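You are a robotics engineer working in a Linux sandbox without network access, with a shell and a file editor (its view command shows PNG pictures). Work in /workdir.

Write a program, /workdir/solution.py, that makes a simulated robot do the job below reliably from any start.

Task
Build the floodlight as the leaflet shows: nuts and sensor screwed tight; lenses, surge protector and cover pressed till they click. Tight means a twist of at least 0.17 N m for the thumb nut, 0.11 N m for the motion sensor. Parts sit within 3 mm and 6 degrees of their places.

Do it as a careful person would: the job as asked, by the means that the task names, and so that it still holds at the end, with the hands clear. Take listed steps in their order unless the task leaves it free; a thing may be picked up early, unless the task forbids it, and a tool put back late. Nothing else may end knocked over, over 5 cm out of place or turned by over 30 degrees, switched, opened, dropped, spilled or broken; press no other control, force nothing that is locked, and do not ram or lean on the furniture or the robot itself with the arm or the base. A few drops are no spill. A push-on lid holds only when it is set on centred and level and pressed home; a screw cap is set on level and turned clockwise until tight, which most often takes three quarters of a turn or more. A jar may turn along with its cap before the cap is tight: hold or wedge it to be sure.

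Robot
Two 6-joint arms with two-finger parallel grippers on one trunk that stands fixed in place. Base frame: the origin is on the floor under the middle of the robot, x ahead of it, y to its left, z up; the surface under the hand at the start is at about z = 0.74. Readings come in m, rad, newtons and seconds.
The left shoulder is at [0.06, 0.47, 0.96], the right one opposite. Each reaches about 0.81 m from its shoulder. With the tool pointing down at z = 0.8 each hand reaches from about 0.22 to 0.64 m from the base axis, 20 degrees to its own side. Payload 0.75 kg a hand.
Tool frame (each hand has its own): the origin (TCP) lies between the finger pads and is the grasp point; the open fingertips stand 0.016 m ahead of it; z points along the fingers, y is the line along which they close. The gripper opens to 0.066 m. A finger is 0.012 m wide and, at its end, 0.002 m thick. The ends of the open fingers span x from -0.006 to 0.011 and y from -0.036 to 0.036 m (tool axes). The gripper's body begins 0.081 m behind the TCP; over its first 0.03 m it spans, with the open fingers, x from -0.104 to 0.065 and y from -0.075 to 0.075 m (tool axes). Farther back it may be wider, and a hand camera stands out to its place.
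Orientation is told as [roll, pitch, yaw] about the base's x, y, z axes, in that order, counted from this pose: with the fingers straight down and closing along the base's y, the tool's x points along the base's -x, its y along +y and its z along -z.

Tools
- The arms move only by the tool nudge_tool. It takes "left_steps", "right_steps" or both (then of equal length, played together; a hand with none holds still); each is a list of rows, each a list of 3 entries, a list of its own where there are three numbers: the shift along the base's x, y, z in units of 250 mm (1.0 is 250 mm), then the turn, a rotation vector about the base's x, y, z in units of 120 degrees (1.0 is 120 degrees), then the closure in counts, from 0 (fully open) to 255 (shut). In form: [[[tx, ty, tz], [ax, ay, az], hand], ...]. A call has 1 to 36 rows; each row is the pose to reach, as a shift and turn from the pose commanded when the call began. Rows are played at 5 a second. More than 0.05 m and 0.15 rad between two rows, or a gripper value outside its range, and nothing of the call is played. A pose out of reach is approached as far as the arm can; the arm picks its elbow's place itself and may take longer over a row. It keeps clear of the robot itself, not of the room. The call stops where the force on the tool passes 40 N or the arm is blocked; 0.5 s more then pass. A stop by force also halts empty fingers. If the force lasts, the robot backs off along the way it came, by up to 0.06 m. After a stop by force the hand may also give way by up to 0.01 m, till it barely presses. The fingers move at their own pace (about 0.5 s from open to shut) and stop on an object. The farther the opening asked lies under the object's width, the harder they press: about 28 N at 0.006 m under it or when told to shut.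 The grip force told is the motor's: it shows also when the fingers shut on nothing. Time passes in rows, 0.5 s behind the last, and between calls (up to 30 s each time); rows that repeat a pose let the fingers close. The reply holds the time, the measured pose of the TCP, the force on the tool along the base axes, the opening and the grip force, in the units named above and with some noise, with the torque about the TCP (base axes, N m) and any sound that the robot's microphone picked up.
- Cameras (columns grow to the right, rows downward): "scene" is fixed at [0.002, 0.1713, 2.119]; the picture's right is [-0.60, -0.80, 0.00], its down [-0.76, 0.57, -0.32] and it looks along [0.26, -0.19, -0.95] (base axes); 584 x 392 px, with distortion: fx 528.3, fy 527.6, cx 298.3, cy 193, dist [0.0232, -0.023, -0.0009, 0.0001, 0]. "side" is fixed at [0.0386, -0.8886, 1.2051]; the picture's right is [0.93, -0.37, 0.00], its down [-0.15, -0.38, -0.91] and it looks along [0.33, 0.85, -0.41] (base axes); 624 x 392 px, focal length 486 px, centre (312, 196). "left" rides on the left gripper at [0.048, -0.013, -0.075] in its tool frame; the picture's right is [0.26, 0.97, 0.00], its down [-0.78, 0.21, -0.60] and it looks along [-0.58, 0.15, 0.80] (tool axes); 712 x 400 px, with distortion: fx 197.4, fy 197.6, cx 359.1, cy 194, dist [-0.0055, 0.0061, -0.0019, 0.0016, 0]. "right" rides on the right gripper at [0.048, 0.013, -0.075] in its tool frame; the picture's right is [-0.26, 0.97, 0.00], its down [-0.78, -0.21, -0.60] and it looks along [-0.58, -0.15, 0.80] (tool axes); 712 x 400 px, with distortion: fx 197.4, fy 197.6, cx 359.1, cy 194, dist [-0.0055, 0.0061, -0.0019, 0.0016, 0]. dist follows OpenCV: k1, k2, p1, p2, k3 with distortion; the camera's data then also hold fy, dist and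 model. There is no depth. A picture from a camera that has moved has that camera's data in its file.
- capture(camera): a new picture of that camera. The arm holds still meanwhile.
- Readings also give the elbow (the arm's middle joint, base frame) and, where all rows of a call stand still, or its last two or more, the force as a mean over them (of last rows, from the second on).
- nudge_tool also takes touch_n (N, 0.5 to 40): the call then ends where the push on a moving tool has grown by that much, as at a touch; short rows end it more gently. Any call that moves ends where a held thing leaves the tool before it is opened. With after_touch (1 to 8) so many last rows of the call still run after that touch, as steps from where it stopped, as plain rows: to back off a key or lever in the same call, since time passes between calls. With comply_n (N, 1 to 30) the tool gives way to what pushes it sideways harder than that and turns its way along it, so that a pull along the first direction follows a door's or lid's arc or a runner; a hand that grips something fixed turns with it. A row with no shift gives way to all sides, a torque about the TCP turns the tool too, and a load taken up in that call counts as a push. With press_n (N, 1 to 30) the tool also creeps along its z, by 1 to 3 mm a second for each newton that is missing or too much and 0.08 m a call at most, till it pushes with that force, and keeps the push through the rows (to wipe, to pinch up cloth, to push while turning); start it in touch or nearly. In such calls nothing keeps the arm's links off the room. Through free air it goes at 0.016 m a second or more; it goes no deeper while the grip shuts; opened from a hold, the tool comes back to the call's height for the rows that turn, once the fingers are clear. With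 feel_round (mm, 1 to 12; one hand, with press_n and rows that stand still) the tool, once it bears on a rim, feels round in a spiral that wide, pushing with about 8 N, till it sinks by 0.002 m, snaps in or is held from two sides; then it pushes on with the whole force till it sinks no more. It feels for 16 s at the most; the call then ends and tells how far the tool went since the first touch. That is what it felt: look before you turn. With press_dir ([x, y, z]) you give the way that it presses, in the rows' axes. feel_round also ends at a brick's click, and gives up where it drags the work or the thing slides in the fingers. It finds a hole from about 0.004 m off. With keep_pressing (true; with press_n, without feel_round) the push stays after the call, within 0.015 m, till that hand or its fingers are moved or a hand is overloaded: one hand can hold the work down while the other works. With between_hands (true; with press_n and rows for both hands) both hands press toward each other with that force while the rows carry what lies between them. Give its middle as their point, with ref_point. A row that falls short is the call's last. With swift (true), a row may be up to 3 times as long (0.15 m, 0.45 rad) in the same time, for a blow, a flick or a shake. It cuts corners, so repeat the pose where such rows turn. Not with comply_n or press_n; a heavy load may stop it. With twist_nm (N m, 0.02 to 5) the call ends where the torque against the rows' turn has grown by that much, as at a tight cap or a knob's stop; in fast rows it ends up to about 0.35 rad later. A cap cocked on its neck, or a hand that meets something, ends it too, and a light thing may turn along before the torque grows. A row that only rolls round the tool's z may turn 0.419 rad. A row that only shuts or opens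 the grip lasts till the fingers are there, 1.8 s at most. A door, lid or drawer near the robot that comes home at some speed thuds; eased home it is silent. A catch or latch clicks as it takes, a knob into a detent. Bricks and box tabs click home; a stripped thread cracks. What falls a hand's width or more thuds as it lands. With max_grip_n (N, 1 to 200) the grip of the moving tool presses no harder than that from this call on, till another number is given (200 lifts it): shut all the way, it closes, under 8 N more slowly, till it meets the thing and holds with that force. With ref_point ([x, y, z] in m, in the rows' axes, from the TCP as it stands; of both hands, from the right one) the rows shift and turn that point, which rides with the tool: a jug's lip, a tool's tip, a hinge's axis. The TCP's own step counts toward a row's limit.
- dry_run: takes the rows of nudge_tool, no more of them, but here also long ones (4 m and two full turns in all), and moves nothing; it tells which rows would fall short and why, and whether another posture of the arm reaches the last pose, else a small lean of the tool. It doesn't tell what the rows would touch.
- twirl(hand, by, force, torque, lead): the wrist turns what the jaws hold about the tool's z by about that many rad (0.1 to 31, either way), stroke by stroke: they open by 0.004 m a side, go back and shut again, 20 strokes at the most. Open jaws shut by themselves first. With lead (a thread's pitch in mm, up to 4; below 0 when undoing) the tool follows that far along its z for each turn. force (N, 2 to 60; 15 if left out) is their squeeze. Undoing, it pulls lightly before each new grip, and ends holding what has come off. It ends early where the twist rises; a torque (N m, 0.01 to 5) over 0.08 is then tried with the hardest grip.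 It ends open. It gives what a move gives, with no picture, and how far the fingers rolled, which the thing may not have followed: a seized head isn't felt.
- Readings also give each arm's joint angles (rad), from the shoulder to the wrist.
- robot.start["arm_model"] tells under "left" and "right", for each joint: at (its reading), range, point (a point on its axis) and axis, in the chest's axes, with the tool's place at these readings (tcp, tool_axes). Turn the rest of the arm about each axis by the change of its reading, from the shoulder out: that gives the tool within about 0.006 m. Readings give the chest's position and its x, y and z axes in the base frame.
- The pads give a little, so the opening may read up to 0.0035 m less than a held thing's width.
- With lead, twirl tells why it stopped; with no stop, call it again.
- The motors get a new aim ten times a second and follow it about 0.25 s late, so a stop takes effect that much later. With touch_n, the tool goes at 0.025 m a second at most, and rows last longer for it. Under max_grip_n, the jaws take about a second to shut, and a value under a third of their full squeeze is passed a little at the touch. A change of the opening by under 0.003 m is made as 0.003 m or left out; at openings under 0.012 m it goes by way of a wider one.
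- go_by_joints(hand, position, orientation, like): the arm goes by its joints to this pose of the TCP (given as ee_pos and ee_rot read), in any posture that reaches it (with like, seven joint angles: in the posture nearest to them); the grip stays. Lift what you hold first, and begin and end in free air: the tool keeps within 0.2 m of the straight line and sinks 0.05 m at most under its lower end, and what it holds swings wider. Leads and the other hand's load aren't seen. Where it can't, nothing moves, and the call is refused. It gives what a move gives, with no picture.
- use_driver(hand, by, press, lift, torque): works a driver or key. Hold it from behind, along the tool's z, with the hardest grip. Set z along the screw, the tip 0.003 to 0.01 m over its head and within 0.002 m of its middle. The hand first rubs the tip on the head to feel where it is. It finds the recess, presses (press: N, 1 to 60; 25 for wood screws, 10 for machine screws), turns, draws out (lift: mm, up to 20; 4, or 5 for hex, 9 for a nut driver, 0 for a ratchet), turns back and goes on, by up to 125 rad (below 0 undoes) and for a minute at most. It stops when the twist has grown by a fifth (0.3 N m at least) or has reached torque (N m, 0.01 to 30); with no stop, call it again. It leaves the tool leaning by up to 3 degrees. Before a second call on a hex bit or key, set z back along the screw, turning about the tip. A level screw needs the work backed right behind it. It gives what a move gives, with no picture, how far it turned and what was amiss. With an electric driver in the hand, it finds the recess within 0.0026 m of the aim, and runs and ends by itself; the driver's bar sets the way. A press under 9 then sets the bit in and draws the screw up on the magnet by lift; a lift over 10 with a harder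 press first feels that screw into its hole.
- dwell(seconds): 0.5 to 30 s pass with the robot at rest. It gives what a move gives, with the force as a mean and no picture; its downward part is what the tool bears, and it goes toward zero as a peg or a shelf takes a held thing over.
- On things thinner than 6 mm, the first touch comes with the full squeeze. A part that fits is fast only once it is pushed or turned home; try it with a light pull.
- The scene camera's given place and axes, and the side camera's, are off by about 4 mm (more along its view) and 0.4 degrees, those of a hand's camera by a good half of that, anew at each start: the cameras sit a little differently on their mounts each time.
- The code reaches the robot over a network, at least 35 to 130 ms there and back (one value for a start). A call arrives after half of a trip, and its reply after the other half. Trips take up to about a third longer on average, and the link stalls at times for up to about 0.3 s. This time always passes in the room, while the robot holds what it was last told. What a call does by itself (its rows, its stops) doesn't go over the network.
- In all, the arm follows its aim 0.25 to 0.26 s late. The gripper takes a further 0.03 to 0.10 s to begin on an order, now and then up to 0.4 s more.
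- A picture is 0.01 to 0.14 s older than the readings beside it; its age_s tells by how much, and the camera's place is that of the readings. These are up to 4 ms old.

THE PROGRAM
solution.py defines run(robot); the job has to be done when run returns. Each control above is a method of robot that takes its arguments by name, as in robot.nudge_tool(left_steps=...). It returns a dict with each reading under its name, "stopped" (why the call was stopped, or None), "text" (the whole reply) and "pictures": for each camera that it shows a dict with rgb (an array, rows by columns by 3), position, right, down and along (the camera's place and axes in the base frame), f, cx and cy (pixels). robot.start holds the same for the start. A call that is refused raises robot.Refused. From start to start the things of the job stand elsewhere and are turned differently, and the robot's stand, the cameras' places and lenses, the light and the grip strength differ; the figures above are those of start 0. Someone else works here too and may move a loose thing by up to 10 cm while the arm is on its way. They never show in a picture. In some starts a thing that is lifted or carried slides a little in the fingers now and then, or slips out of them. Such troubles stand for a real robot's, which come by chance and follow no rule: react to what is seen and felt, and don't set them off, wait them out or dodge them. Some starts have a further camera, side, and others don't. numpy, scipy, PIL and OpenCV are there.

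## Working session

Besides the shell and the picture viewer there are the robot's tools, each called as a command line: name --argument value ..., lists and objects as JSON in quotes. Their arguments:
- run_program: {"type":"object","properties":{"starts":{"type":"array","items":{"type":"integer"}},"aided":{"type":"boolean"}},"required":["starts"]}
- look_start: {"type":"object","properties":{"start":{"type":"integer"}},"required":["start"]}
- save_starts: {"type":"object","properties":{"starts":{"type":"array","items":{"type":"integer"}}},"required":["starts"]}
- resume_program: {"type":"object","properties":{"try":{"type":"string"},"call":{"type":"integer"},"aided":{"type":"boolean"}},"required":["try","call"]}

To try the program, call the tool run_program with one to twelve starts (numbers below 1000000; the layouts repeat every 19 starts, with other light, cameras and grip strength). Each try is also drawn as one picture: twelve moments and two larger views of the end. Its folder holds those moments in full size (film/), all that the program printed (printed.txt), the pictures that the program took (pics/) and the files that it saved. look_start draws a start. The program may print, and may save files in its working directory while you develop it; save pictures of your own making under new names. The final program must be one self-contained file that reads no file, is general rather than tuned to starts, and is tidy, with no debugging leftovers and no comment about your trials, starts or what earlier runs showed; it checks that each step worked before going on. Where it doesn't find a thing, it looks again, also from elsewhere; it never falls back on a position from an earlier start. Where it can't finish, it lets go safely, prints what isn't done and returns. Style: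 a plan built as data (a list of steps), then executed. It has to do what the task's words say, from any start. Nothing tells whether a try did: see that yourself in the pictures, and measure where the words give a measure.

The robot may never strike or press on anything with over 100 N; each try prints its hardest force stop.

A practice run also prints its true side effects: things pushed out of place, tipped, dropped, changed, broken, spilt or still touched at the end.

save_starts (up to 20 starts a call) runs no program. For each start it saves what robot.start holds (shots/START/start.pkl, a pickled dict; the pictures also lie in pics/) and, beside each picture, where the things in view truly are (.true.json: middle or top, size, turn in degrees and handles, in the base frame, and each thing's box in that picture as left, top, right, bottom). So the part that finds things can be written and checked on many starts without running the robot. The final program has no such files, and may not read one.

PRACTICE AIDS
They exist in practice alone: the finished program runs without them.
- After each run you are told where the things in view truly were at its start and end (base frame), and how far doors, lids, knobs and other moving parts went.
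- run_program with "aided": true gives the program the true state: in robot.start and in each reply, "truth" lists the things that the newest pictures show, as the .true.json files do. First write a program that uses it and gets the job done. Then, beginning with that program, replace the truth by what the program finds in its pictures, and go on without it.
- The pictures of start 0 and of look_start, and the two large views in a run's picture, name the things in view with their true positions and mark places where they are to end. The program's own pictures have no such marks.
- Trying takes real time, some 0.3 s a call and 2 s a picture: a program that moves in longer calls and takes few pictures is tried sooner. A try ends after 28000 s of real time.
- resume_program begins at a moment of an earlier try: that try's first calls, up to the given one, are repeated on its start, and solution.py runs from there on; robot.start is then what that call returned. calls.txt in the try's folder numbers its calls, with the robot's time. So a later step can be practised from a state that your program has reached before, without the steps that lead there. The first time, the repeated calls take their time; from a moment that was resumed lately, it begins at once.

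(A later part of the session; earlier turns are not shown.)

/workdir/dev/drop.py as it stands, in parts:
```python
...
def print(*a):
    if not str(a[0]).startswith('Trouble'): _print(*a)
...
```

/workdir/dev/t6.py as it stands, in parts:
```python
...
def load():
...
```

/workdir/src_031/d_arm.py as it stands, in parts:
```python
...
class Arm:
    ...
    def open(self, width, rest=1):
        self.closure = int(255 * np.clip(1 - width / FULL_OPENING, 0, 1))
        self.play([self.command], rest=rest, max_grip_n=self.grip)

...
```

```bash
cd /workdir && ./lg 031_start86 3 4 "xxx" | cut -c1-190 | awk '$1>=327 && $1<=353'; python3 - <<'E'
import pickle,numpy as np
L=pickle.load(open('/workdir/runs/031_start86/log.pkl','rb'))
for l in L:
    if l['kind']=='call' and 319<=l['n']<=349:
        t={x['name']:x for x in l['o'].get('truth',[])}
        nuts=[x for x in l['o'].get('truth',[]) if 'nut' in x['name']]
        print(l['n'],l['name'],[(np.round(np.array(x['centre'])*1000,1).tolist(),x['yaw']) for x in nuts+[t.get('lens plate')] if x],np.round(np.array(l['o'].get('right_ee_pos',[0]))*1000,1),l['o'].get('right_gripper_width'),l['o'].get('right_joint angles',[0])[-1])
E
```

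```text
 327 505.6 open (0,) 24.30 8.40
 328 507.7 TEXT nudge_tool ['stopped in row 7 (right hand): the held thing left the tool; the commanded pose is now the measured one']
 329 508.5 TROUBLE the right arm has stopped in row 7 (right hand): the held thing left the tool; the commanded pose is now the measured one
 330 509.6 st 1 [4.2 -5.5 6.8 21.1] e [0 -5 8 0 8 -2] F [-10 -14 12] z 46.2 true [2.9 14.2 -2.2 0. 110. ]
 331 510.4 st 1 [4.2 -5.5 6.8 21.2] e [-1 -5 6 2 10 -5] F [-8 -9 13] z 46.2 true [3. 14.2 -2.2 0. 110. ]
 331 510.4 LEFT 11.64
 332 511.4 st 0 [-0.1 -0.1 0.1 0. ] e [0 15 6 1 6 -4] F [-10 -14 1]
 333 512.9 open (22.4,) 22.40 0.00
 334 514.7 mv r [391. -31. 845.] miss [-0.5 0.2 -2.8 0. 0. 0.1] e [2 36 21 0 -8 -2]
 335 519.0 mv r [297. -599. 1014.] miss [-3.2 1.5 4.3 -0.3 -0.8 -0.1] e [-1 -1 11 2 3 0]
 336 519.0 fit body 0.56 [3.7 7.4 -0. -0. 0. -1.9]
 336 519.0 SURVEY 10 of 10 [] body [423. -114.8 0.5] []
 336 519.0 PICK thumb nut [385. -27. 782.] tilt 0 right lean 0 yaw 45.52 cost 1.59
 337 524.9 mv r [385. -29. 857.] miss [1.5 0.7 -1.6 0. 0.1 0.1] e [-3 13 6 1 2 -4]
 338 524.9 fit nut/0 0.86 [-1.3 11.3 1. 0. 0. 0. ]
 338 524.9 found 0.86 [392.2 -18.2 783. ] slant 0 true [0.3 0. 1. 0. 110. ]
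 339 526.9 mv r [392. -19. 818.] miss [0.1 -0.8 -2.7 -0.2 0. 0.2] e [1 9 17 -2 -2 -3]
 340 526.9 fit nut/0 0.91 [0.1 -0.8 1.7 0. -0. 0. ]
 340 526.9 found 0.91 [391.7 -18.8 784.7] slant 0 true [0.8 0.7 -0.7 0. 110. ]
 341 528.4 mv r [392. -19. 808.] miss [0.3 -0.3 -0.6 0.1 -0.1 0. ] e [-1 2 11 0 -8 -1]
 342 529.3 st [-0.1 -1.1 0.6 0.1] e [-1 4 10 -1 -2 -3] F [-2 -4 4]
 343 530.3 st [0. 0.2 -0.7 0.1] e [-1 17 9 -1 -5 -4] F [2 2 0]
 344 531.2 st 0 [-0.7 -1. 0.3 -0.1] e [-1 17 9 0 4 -3] F [-10 -15 0]
 345 532.6 open (0,) 23.90 32.80
 346 534.1 TEXT nudge_tool ['stopped in row 5 (right hand): the force on the tool passed its limit at 40 N (the readings are from after the stop); the commanded pose is now the measured one'
 347 535.0 TROUBLE the right arm has stopped in row 5 (right hand): the force on the tool passed its limit at 40 N (the readings are from after the stop); the commanded pose is now the measu
 347 535.0 PUT [288. -24. 740.] tilt 0
 348 536.6 TEXT nudge_tool ['stopped in row 4 (right hand): the force on the tool passed its limit at 40 N (the readings are from after the stop); the commanded pose is now the measured one'
 349 537.5 TROUBLE the right arm has stopped in row 4 (right hand): the force on the tool passed its limit at 40 N (the readings are from after the stop); the commanded pose is now the measu
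 349 537.5 PUT [288. -24. 740.] tilt 0
 350 539.1 TEXT nudge_tool ['stopped in row 4 (right hand): the force on the tool passed its limit at 40 N (the readings are from after the stop); the commanded pose is now the measured one'
 351 540.0 TROUBLE the right arm has stopped in row 4 (right hand): the force on the tool passed its limit at 40 N (the readings are from after the stop); the commanded pose is now the measu
 351 540.0 PUT [288. -24. 740.] tilt 0
 352 541.6 TEXT nudge_tool ['stopped in row 5 (right hand): the force on the tool passed its limit at 40 N (the readings are from after the stop); the commanded pose is now the measured one'
 353 542.5 TROUBLE the right arm has stopped in row 5 (right hand): the force on the tool passed its limit at 40 N (the readings are from after the stop); the commanded pose is now the measu
 353 542.5 PUT [288. -24. 740.] tilt 0
319 nudge_tool [([384.0, -23.0, 791.0], -173.0), ([385.0, -199.0, 788.0], -159.0), ([385.0, -110.0, 779.0], -90.0)] [384.6 -20.2 803.7] 0.0403 2.644
320 nudge_tool [([384.0, -23.0, 791.0], -173.0), ([385.0, -199.0, 788.0], -159.0), ([385.0, -110.0, 779.0], -90.0)] [384.7 -20.2 804. ] 0.0403 -2.759
321 capture [([384.0, -23.0, 791.0], -173.0), ([385.0, -199.0, 788.0], -159.0), ([385.0, -110.0, 779.0], -90.0)] [0] None 0
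322 nudge_tool [([384.0, -23.0, 791.0], -173.0), ([385.0, -199.0, 788.0], -159.0), ([385.0, -110.0, 779.0], -90.0)] [383.5 -21.3 801.4] 0.0403 -2.761
323 nudge_tool [([384.0, -23.0, 791.0], -173.0), ([385.0, -199.0, 788.0], -159.0), ([385.0, -110.0, 779.0], -90.0)] [383.  -22.6 801.5] 0.0403 -2.761
324 nudge_tool [([384.0, -23.0, 791.0], -173.0), ([385.0, -199.0, 788.0], -159.0), ([385.0, -110.0, 779.0], -90.0)] [383.4 -21.7 802.7] 0.0403 -2.761
325 nudge_tool [([384.0, -23.0, 791.0], -173.0), ([385.0, -199.0, 788.0], -159.0), ([385.0, -110.0, 779.0], -90.0)] [383.9 -21.3 803.3] 0.0403 -2.761
326 nudge_tool [([384.0, -23.0, 791.0], -173.0), ([385.0, -199.0, 788.0], -159.0), ([385.0, -110.0, 779.0], -90.0)] [384.4 -19.8 804.5] 0.0403 -2.761
327 nudge_tool [([384.0, -23.0, 791.0], -173.0), ([385.0, -199.0, 788.0], -159.0), ([385.0, -110.0, 779.0], -90.0)] [385.8 -19.6 804.5] 0.0243 -2.763
328 nudge_tool [([391.0, -15.0, 790.0], 109.0), ([386.0, -191.0, 788.0], -161.0), ([390.0, -102.0, 779.0], -92.0)] [388.5 -26.  802.8] 0.0148 -0.552
329 go_by_joints [([391.0, -15.0, 790.0], 110.0), ([386.0, -191.0, 788.0], -161.0), ([390.0, -102.0, 779.0], -92.0)] [388.5 -26.  802.9] 0.0144 -0.553
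330 nudge_tool [([391.0, -15.0, 790.0], 110.0), ([386.0, -191.0, 788.0], -161.0), ([390.0, -102.0, 779.0], -92.0)] [388.7 -25.9 802.7] 0.0144 -0.555
331 nudge_tool [([391.0, -15.0, 790.0], 110.0), ([386.0, -191.0, 788.0], -161.0), ([390.0, -102.0, 779.0], -92.0)] [388.7 -25.9 802.7] 0.0144 -0.555
332 nudge_tool [([391.0, -15.0, 790.0], 110.0), ([386.0, -191.0, 788.0], -161.0), ([390.0, -102.0, 779.0], -92.0)] [388.6 -26.  802.8] 0.0144 -0.557
333 nudge_tool [([391.0, -15.0, 790.0], 110.0), ([386.0, -191.0, 788.0], -161.0), ([390.0, -102.0, 779.0], -92.0)] [389.3 -25.6 802.7] 0.0224 -0.557
334 nudge_tool [([391.0, -15.0, 790.0], 110.0), ([386.0, -191.0, 788.0], -161.0), ([390.0, -102.0, 779.0], -92.0)] [388.9 -25.4 844.9] 0.0224 -0.557
335 nudge_tool [([391.0, -15.0, 790.0], 110.0), ([386.0, -191.0, 788.0], -161.0), ([390.0, -102.0, 779.0], -92.0)] [ 294.4 -595.3 1014.8] 0.0224 -0.145
336 capture [([391.0, -15.0, 790.0], 110.0), ([386.0, -191.0, 788.0], -161.0), ([390.0, -102.0, 779.0], -92.0)] [0] None 0
337 nudge_tool [([391.0, -15.0, 790.0], 110.0), ([386.0, -191.0, 788.0], -161.0), ([390.0, -102.0, 779.0], -92.0)] [382.6 -22.8 856.4] 0.0657 0.093
338 capture [([391.0, -15.0, 790.0], 110.0), ([386.0, -191.0, 788.0], -161.0), ([390.0, -102.0, 779.0], -92.0)] [0] None 0
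339 nudge_tool [([391.0, -15.0, 790.0], 110.0), ([386.0, -191.0, 788.0], -161.0), ([390.0, -102.0, 779.0], -92.0)] [390.4 -13.1 818.1] 0.0479 0.093
340 capture [([391.0, -15.0, 790.0], 110.0), ([386.0, -191.0, 788.0], -161.0), ([390.0, -102.0, 779.0], -92.0)] [0] None 0
341 nudge_tool [([391.0, -15.0, 790.0], 110.0), ([386.0, -191.0, 788.0], -161.0), ([390.0, -102.0, 779.0], -92.0)] [390.  -13.4 807.9] 0.0388 0.093
342 nudge_tool [([391.0, -15.0, 790.0], 110.0), ([386.0, -191.0, 788.0], -161.0), ([390.0, -102.0, 779.0], -92.0)] [389.7 -14.1 805.1] 0.0388 0.093
343 nudge_tool [([391.0, -15.0, 790.0], 110.0), ([386.0, -191.0, 788.0], -161.0), ([390.0, -102.0, 779.0], -92.0)] [389.8 -12.8 803.8] 0.0388 0.093
344 nudge_tool [([391.0, -15.0, 790.0], 110.0), ([386.0, -191.0, 788.0], -161.0), ([390.0, -102.0, 779.0], -92.0)] [389.1 -13.8 804.1] 0.0388 0.093
345 nudge_tool [([391.0, -15.0, 790.0], 110.0), ([386.0, -191.0, 788.0], -161.0), ([390.0, -102.0, 779.0], -92.0)] [389.2 -13.7 804.3] 0.0239 0.093
346 nudge_tool [([381.0, -20.0, 790.0], 114.0), ([385.0, -196.0, 788.0], -158.0), ([383.0, -107.0, 779.0], -89.0)] [379.  -18.8 804.8] 0.0236 0.03
347 go_by_joints [([381.0, -20.0, 790.0], 114.0), ([385.0, -196.0, 788.0], -158.0), ([383.0, -107.0, 779.0], -89.0)] [379.  -18.8 804.7] 0.0236 0.028
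348 nudge_tool [([368.0, -28.0, 790.0], 113.0), ([382.0, -203.0, 788.0], -155.0), ([375.0, -115.0, 779.0], -85.0)] [366.6 -25.6 804.6] 0.0236 0.042
349 go_by_joints [([368.0, -28.0, 790.0], 113.0), ([382.0, -203.0, 788.0], -155.0), ([375.0, -115.0, 779.0], -85.0)] [366.7 -25.6 804.6] 0.0236 0.042
```

```bash
cd /workdir && ./lg 031_start87 3 4 " mv | st |fit body|fit nut" | cut -c1-170 | head -90
```

```text
 367 527.2 STEP 3 thumb nut
 369 532.3 SURVEY 10 of 10 [] body [427.4 86. -0.6] []
 369 532.3 PICK thumb nut [286. 190. 740.] tilt 0 left lean 0 yaw -45.00 cost 0.11
 371 537.6 found 1.00 [287.1 190.6 739.4] slant 0 true [-0. 1.2 0.6 0. 54. ]
 373 549.6 found 0.99 [287. 190.7 739.7] slant 0 true [0.1 1.1 0.3 0. 54. ]
 377 553.8 open (0,) 23.40 32.90
 378 556.6 TEXT nudge_tool ['heard: thud', 'stopped in row 9 (left hand): the held thing left the tool; the commanded pose is now the measured one']
 379 557.5 TROUBLE the left arm has stopped in row 9 (left hand): the held thing left the tool; the commanded pose is now the measured one
 381 559.6 open (8.0,) 8.00 0.10
 384 564.3 SURVEY 10 of 10 BAD [('thumb nut', array([558., -576.]))] body [427.4 86. -0.6] []
 384 564.3 PICK thumb nut [558. -576. 740.] tilt 0 right lean 0 yaw 15.00 cost 1.10
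 386 575.9 TROUBLE the thumb nut isn't where it was seen
 388 590.6 open (74.0,) 66.00 0.00
 391 594.8 SURVEY 10 of 10 BAD [('thumb nut', array([300., -562.]))] body [427.4 86. -0.6] []
 391 594.8 PICK thumb nut [300. -562. 740.] tilt 0 right lean 0 yaw -0.00 cost 0.23
 393 603.7 TROUBLE the thumb nut isn't where it was seen
 395 616.8 open (74.0,) 66.00 0.00
 409 638.4 SURVEY 10 of 10 BAD [('thumb nut', array([212., -562.]))] body [427.4 86. -0.6] []
 409 638.4 PICK thumb nut [212. -562. 740.] tilt 0 right lean 4 yaw 180.00 cost 8.65
 411 647.1 TROUBLE the thumb nut isn't where it was seen
 413 661.6 open (74.0,) 66.00 0.10
 427 689.7 SURVEY 10 of 10 BAD [('thumb nut', array([318., -576.]))] body [427.4 86. -0.6] []
 427 689.7 PICK thumb nut [318. -576. 740.] tilt 0 right lean 0 yaw -0.00 cost 0.75
 429 695.7 TROUBLE the thumb nut isn't where it was seen
 431 717.1 open (74.0,) 66.00 0.00
 445 742.0 SURVEY 10 of 10 BAD [('thumb nut', array([486., -570.]))] body [427.4 86. -0.6] []
 445 742.0 PICK thumb nut [486. -570. 740.] tilt 0 right lean 0 yaw -15.00 cost 1.15
 447 748.4 TROUBLE the thumb nut isn't where it was seen
 449 770.5 open (74.0,) 66.00 0.00
 465 798.0 SURVEY 10 of 10 BAD [('thumb nut', array([352., -578.]))] body [427.4 86. -0.6] []
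 465 798.0 PICK thumb nut [352. -578. 740.] tilt 0 right lean 4 yaw -30.00 cost 0.99
 467 803.4 TROUBLE the thumb nut isn't where it was seen
 469 824.5 open (74.0,) 66.00 0.00
 483 848.8 SURVEY 10 of 10 BAD [('thumb nut', array([462., -558.]))] body [427.4 86. -0.6] []
 483 848.8 PICK thumb nut [462. -558. 740.] tilt 0 right lean 0 yaw 15.00 cost 0.86
 485 854.9 TROUBLE the thumb nut isn't where it was seen
 487 879.1 open (74.0,) 66.00 0.10
 503 906.9 SURVEY 10 of 10 BAD [('thumb nut', array([646., -574.]))] body [427.4 86. -0.6] []
 503 906.9 PICK thumb nut [646. -574. 740.] tilt 0 right lean 8 yaw -30.00 cost 3.33
 505 913.2 TROUBLE the thumb nut isn't where it was seen
 507 936.8 open (74.0,) 66.00 0.00
 523 964.6 SURVEY 10 of 10 BAD [('thumb nut', array([618., -558.]))] body [427.4 86. -0.6] []
 523 964.6 PICK thumb nut [618. -558. 740.] tilt 0 right lean 4 yaw -0.00 cost 2.26
 525 970.7 TROUBLE the thumb nut isn't where it was seen
 527 992.8 open (74.0,) 66.00 0.00
 547 1024.5 TROUBLE no thumb nut is found
 566 1056.8 TROUBLE no thumb nut is found
 566 1056.8 DONE thumb nut true [-2.2 -176.5 0. 0. 140. ]
```

```bash
cd /workdir && grep -n "STEP\|TROUBLE" runs/031_start80/log.txt | cut -c1-100 | head -12; ./lg 031_start80 2 4 " mv | st |fit body|fit nut|turn |open" | cut -c1-170 | head -100
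```

```text
28:  26   55.5 STEP 0 diode board
45:  39   74.6 TROUBLE the left arm has stopped in row 6 (left hand): the held thing left the tool; 
90:  72  116.8 STEP 1 lens plate
158: 122  173.9 STEP 2 thumb nut
296: 245  347.6 STEP 3 thumb nut
315: 258  369.3 TROUBLE the thumb nut sits askew in the fingers
350: 285  418.4 TROUBLE the thumb nut sits askew in the fingers
385: 313  468.4 TROUBLE the body isn't seen
425: 345  519.0 TROUBLE the thumb nut sits askew in the fingers
455: 367  563.8 TROUBLE the thumb nut sits askew in the fingers
582: 480  736.7 STEP 4 lens
623: 509  781.7 STEP 5 lens
 122 173.9 STEP 2 thumb nut
 124 180.4 SURVEY 11 of 11 [] body [423.2 89.8 0. ] []
 124 180.4 PICK thumb nut [270. 204. 740.] tilt 0 left lean 0 yaw -45.00 cost 0.09
 126 185.7 found 0.93 [270. 204. 739.8] slant 0 true [-0.5 0.6 0.2 0. -18. ]
 128 187.4 found 0.95 [270.1 203.8 739.9] slant 0 true [-0.6 0.8 0.1 0. -18. ]
 134 195.9 held [0.7 -0.4 20.7] part [-36.4 -88.3 76.9 0.1 -0.6 -149.7] true [1.1 0. -0.9 0. -33. ]
 136 198.9 held [1.1 -0.7 20.3] part [-37.4 -87. 62.2 0.1 0. -149.8] true [0.8 0. -1.2 0. -33. ]
 145 208.1 LEFT 11.77
 147 210.1 held [1.1 -0.8 20.1] part [-37.9 -87.9 58.4 0.1 0.1 -149.8] true [1.2 -0.4 -2.4 2. -32. ]
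 153 217.1 LEFT 7.56
 245 347.6 DONE thumb nut true [0.9 -1.2 0. 0. -50. ]
 245 347.6 STEP 3 thumb nut
 247 353.1 SURVEY 10 of 10 [] body [421.1 91.2 -1. ] []
 247 353.1 PICK thumb nut [462. 294. 740.] tilt 0 left lean 0 yaw -60.00 cost 0.66
 249 358.6 found 0.94 [464.6 297.6 739.5] slant 0 true [-0.1 -1. 0.5 0. 33. ]
 251 360.5 found 0.92 [464.6 297.6 739.8] slant 0 true [-0.1 -1.1 0.2 0. 33. ]
 258 369.3 TROUBLE the thumb nut sits askew in the fingers
 258 369.3 PUT [288. 168. 740.] tilt 0
 265 379.4 LEFT 4.29
 273 391.8 SURVEY 10 of 10 [] body [421.7 90.6 -0.8] []
 273 391.8 PICK thumb nut [290. 170. 740.] tilt 0 left lean 0 yaw -75.00 cost 0.62
 275 397.7 found 0.94 [289.6 169. 739.8] slant 0 true [-0.1 0.6 0.2 0. 3. ]
 277 409.5 found 0.84 [289.4 169.1 740.3] slant 0 true [0.1 0.5 -0.3 0. 3. ]
 285 418.4 TROUBLE the thumb nut sits askew in the fingers
 285 418.4 PUT [288. 168. 740.] tilt 0
 294 430.4 LEFT 4.13
 302 441.9 SURVEY 10 of 10 [] body [421.8 90.4 -0.7] []
 302 441.9 PICK thumb nut [288. 170. 740.] tilt 0 left lean 0 yaw -75.00 cost 0.91
 304 447.7 found 0.93 [288. 170.1 740.1] slant 0 true [0.5 0.5 -0.1 0. 34. ]
 306 458.7 found 0.76 [287.8 170. 740.4] slant 0 true [0.7 0.5 -0.4 0. 34. ]
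 313 468.4 TROUBLE the body isn't seen
 313 468.4 PUT [288. 168. 740.] tilt 0
 324 480.6 LEFT 3.59
 332 492.0 SURVEY 10 of 10 [] body [421.8 90.4 -0.7] []
 332 492.0 PICK thumb nut [288. 168. 740.] tilt 0 left lean 4 yaw -60.00 cost 1.44
 334 497.5 found 0.93 [287.4 168.1 739.6] slant 0 true [0.1 -0.5 0.4 0. 78. ]
 336 509.3 found 0.92 [287.5 167.1 740.3] slant 0 true [0.1 0.4 -0.3 0. 78. ]
 345 519.0 TROUBLE the thumb nut sits askew in the fingers
 345 519.0 PUT [288. 168. 740.] tilt 0
 349 526.2 LEFT 9.08
 357 538.5 SURVEY 10 of 10 [] body [421.8 90.2 -0.8] []
 357 538.5 PICK thumb nut [288. 170. 740.] tilt 0 left lean 0 yaw -60.00 cost 0.60
 359 544.2 found 0.95 [288.5 170.8 739.7] slant 0 true [-0. 0.8 0.3 0. 66. ]
 361 556.8 found 0.90 [288.3 170.9 740.2] slant 0 true [0.2 0.7 -0.2 0. 66. ]
 367 563.8 TROUBLE the thumb nut sits askew in the fingers
 367 563.8 PUT [288. 168. 740.] tilt 0
 375 574.2 LEFT 3.92
 383 586.1 SURVEY 10 of 10 [] body [421.7 90.5 -0.8] []
 383 586.1 PICK thumb nut [288. 168. 740.] tilt 0 left lean 0 yaw -30.00 cost 1.26
 385 591.7 found 0.93 [289.3 167.8 739.9] slant 0 true [0.2 0.8 0.1 0. 68. ]
 387 603.8 found 0.96 [289.6 167.8 739.3] slant 0 true [-0.1 0.8 0.7 0. 68. ]
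 394 611.9 held [1.6 -0.4 17.8] part [-36.3 87.9 77.2 0. -0.2 -105.2] true [-0.2 -0.1 -0.2 2. 82. ]
 396 614.7 held [1.1 -0.5 17.6] part [-36.6 88.4 61.8 2.5 -3.6 -105.1] true [-1. -0.4 0.2 2. 82. ]
 409 627.2 LEFT 4.95
 480 736.7 DONE thumb nut true [0.2 -0.2 0. 0. 63. ]
```

```bash
cd /workdir && ./lg 031_start80 3 4 "xxx" | cut -c1-170 | awk '($1>=250 && $1<=259)||($1>=282&&$1<=286)||($1>=311&&$1<=314)||($1>=343&&$1<=346)||($1>=365&&$1<=368)' ; python3 dev/pic.py 031_start80 258 285 313 345 367 394 w=3
```

```text
 250 360.5 mv l [464. 298. 777.] miss [-0.7 0.9 -0.3 0.1 0.1 -0.1] e [1 4 15 -2 2 -2]
 251 360.5 fit nut/1 0.92 [-0.1 -0. 0.3 0.1 -0. 0. ]
 251 360.5 found 0.92 [464.6 297.6 739.8] slant 0 true [-0.1 -1.1 0.2 0. 33. ]
 252 362.1 mv l [464. 298. 763.] miss [-1.1 0.7 -0.4 0.1 0.3 -0.2] e [0 5 5 1 4 -5]
 253 362.9 st [-1.4 0.9 -0.1 -0.2] e [0 5 4 -1 10 -5] F [-2 0 4]
 254 363.7 st [-0.2 0.4 -0.5 0.1] e [0 13 4 -2 9 -2] F [-4 1 1]
 255 364.5 st 0 [1.2 -0.8 0.1 0. ] e [1 13 3 -3 5 0] F [2 -2 1]
 256 365.9 open (0,) 23.60 29.10
 257 369.3 mv l [385. 179. 834.] miss [-1.5 -0.4 0. -0.1 -0. -0.1] e [3 12 15 1 -4 1]
 258 369.3 fit body 0.62 [0.6 -0.6 -0. 0.1 0.1 0.2]
 258 369.3 fit nut/1 0.85 [0.5 1.1 -0.6 4.6 0.1 -0. ]
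 258 369.3 TROUBLE the thumb nut sits askew in the fingers
 258 369.3 PUT [288. 168. 740.] tilt 0
 259 374.7 mv l [291. 166. 775.] miss [2.2 -1.1 0.3 -0.1 -0.1 0. ] e [-3 7 -3 0 2 -3]
 282 414.2 st 0 [-0. 0.1 0. 0.1] e [1 12 5 1 -2 6] F [2 -1 1]
 283 415.6 open (0,) 23.60 28.60
 284 418.4 mv l [386. 179. 837.] miss [0.2 -0.2 3.6 -0.2 -0.3 0.2] e [1 6 11 -2 3 4]
 285 418.4 fit body 0.71 [0.1 -0.1 -0.1 -0.1 0.2 0.1]
 285 418.4 fit nut/0 0.84 [0.4 0.9 -0.8 4.7 0.2 0. ]
 285 418.4 TROUBLE the thumb nut sits askew in the fingers
 285 418.4 PUT [288. 168. 740.] tilt 0
 286 424.1 mv l [290. 168. 775.] miss [1.3 -0.1 1.2 0. 0.1 -0.3] e [-3 4 -1 1 8 -8]
 311 463.8 open (0,) 23.80 29.20
 312 468.4 mv l [385. 180. 835.] miss [-0.7 1.1 1.4 -0.2 -0.2 -0.6] e [-1 6 20 -1 -6 -10]
 313 468.4 fit body 0.50 [0.1 -0.1 -0.1 -0.3 -0.2 -0.1]
 313 468.4 TROUBLE the body isn't seen
 313 468.4 PUT [288. 168. 740.] tilt 0
 314 472.6 mv l [289. 166. 776.] miss [0.8 -1.7 1.9 -0.4 -0.1 -0.1] e [0 1 1 3 0 -5]
 343 516.1 open (0,) 23.60 29.10
 344 519.0 mv l [387. 182. 837.] miss [0.9 2.8 1.7 -0.1 -0.3 0.1] e [-6 6 19 -1 -5 -4]
 345 519.0 fit body 0.61 [0. -0.3 -0.3 0. -0.1 -0.1]
 345 519.0 fit nut/0 0.90 [0.5 1.2 -0.8 4.7 0.1 0. ]
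 345 519.0 TROUBLE the thumb nut sits askew in the fingers
 345 519.0 PUT [288. 168. 740.] tilt 0
 346 523.8 mv l [291. 168. 776.] miss [1.9 0.2 -0.7 -0.2 0.1 0.2] e [-6 8 1 4 -2 -6]
 365 561.0 open (0,) 23.60 29.00
 366 563.8 mv l [386. 179. 838.] miss [0.6 0.6 3.1 -0.1 -0.1 0.2] e [-2 8 10 1 4 0]
 367 563.8 fit body 0.55 [-0.1 0.4 -0.9 0. -0.3 -0. ]
 367 563.8 fit nut/1 0.86 [0.5 0.9 -0.7 4.6 0.1 -0. ]
 367 563.8 TROUBLE the thumb nut sits askew in the fingers
 367 563.8 PUT [288. 168. 740.] tilt 0
 368 568.7 mv l [290. 167. 776.] miss [1.4 -0.9 0.6 0.1 -0.1 0.2] e [0 7 -3 -3 6 5]
```

View /workdir/v/a.png

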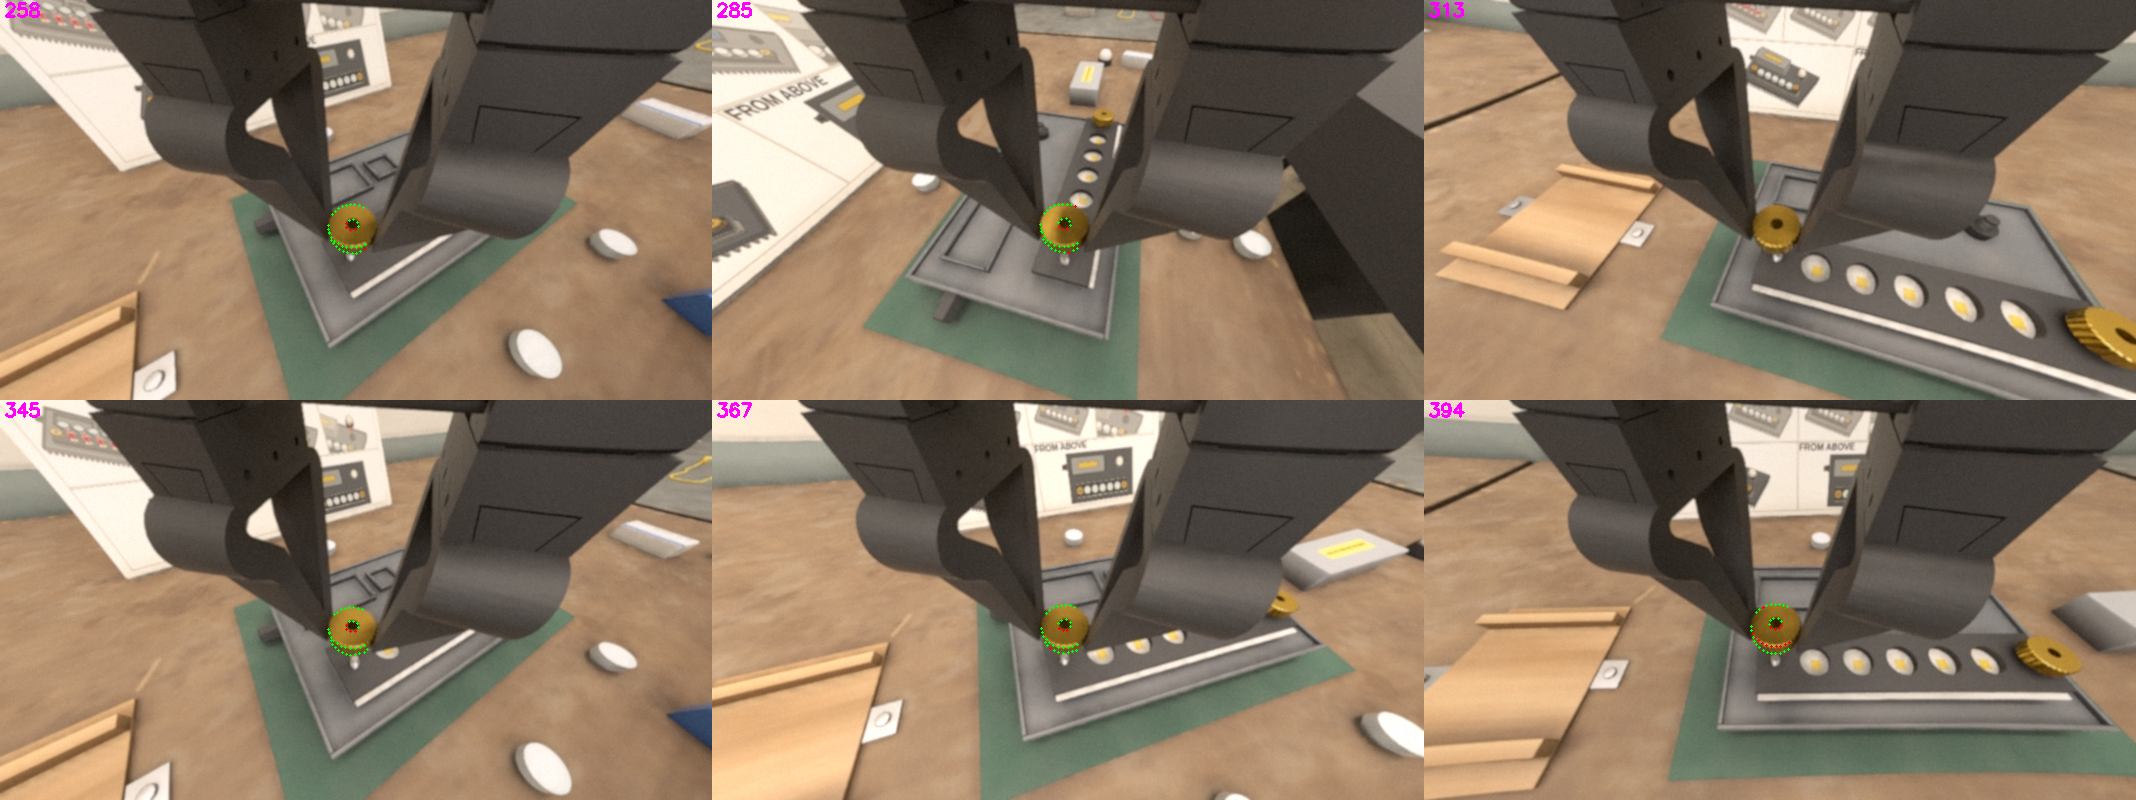

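```bash
cd /workdir && ls && wc -l src/*.py && cat build.py
```

```text
build.py
dev
layouts.txt
lg
pics
runs
shots
solution.py
src
src_028
src_030
src_031
start0
v
  112 src/a_geom.py
  183 src/b_shapes.py
  149 src/c_vision.py
  281 src/d_arm.py
  127 src/e_plan.py
  106 src/f_chart.py
  690 src/g_job.py
 1648 total
"""build.py [final] | [until=N] [from=RUN:STEP] [extra=FILE]"""
import sys,glob,pickle
o=dict((a.split('=')+[1])[:2] for a in sys.argv[1:])
s=''.join(open(f).read() for f in sorted(glob.glob('/workdir/src/*.py')))
if 'final' not in o:
    res=None
    if 'from' in o:
        run,step=o['from'].split(':'); d=glob.glob(f'/workdir/runs/{run}*')[0]
        L=pickle.load(open(d+'/log.pkl','rb')); off=int(open(d+'/calls.txt').read().strip().split('\n')[-1].split()[0])-max(l.get('n',0) for l in L)
        l=[l for l in L if l['kind']=='state' and l['step']==int(step)][0]; res=pickle.dumps(l['state']); print('resume',d,'at call',l['n']+off)
    s+=open('/workdir/dev/hooks.py').read()+f"RESUME={res!r}\nUNTIL={o.get('until',99)}\nONLY=[{o.get('only','')}]\n"
    if 'extra' in o: s+=open(o['extra']).read()
open('/workdir/solution.py','w').write(s); compile(s,'s','exec')
```

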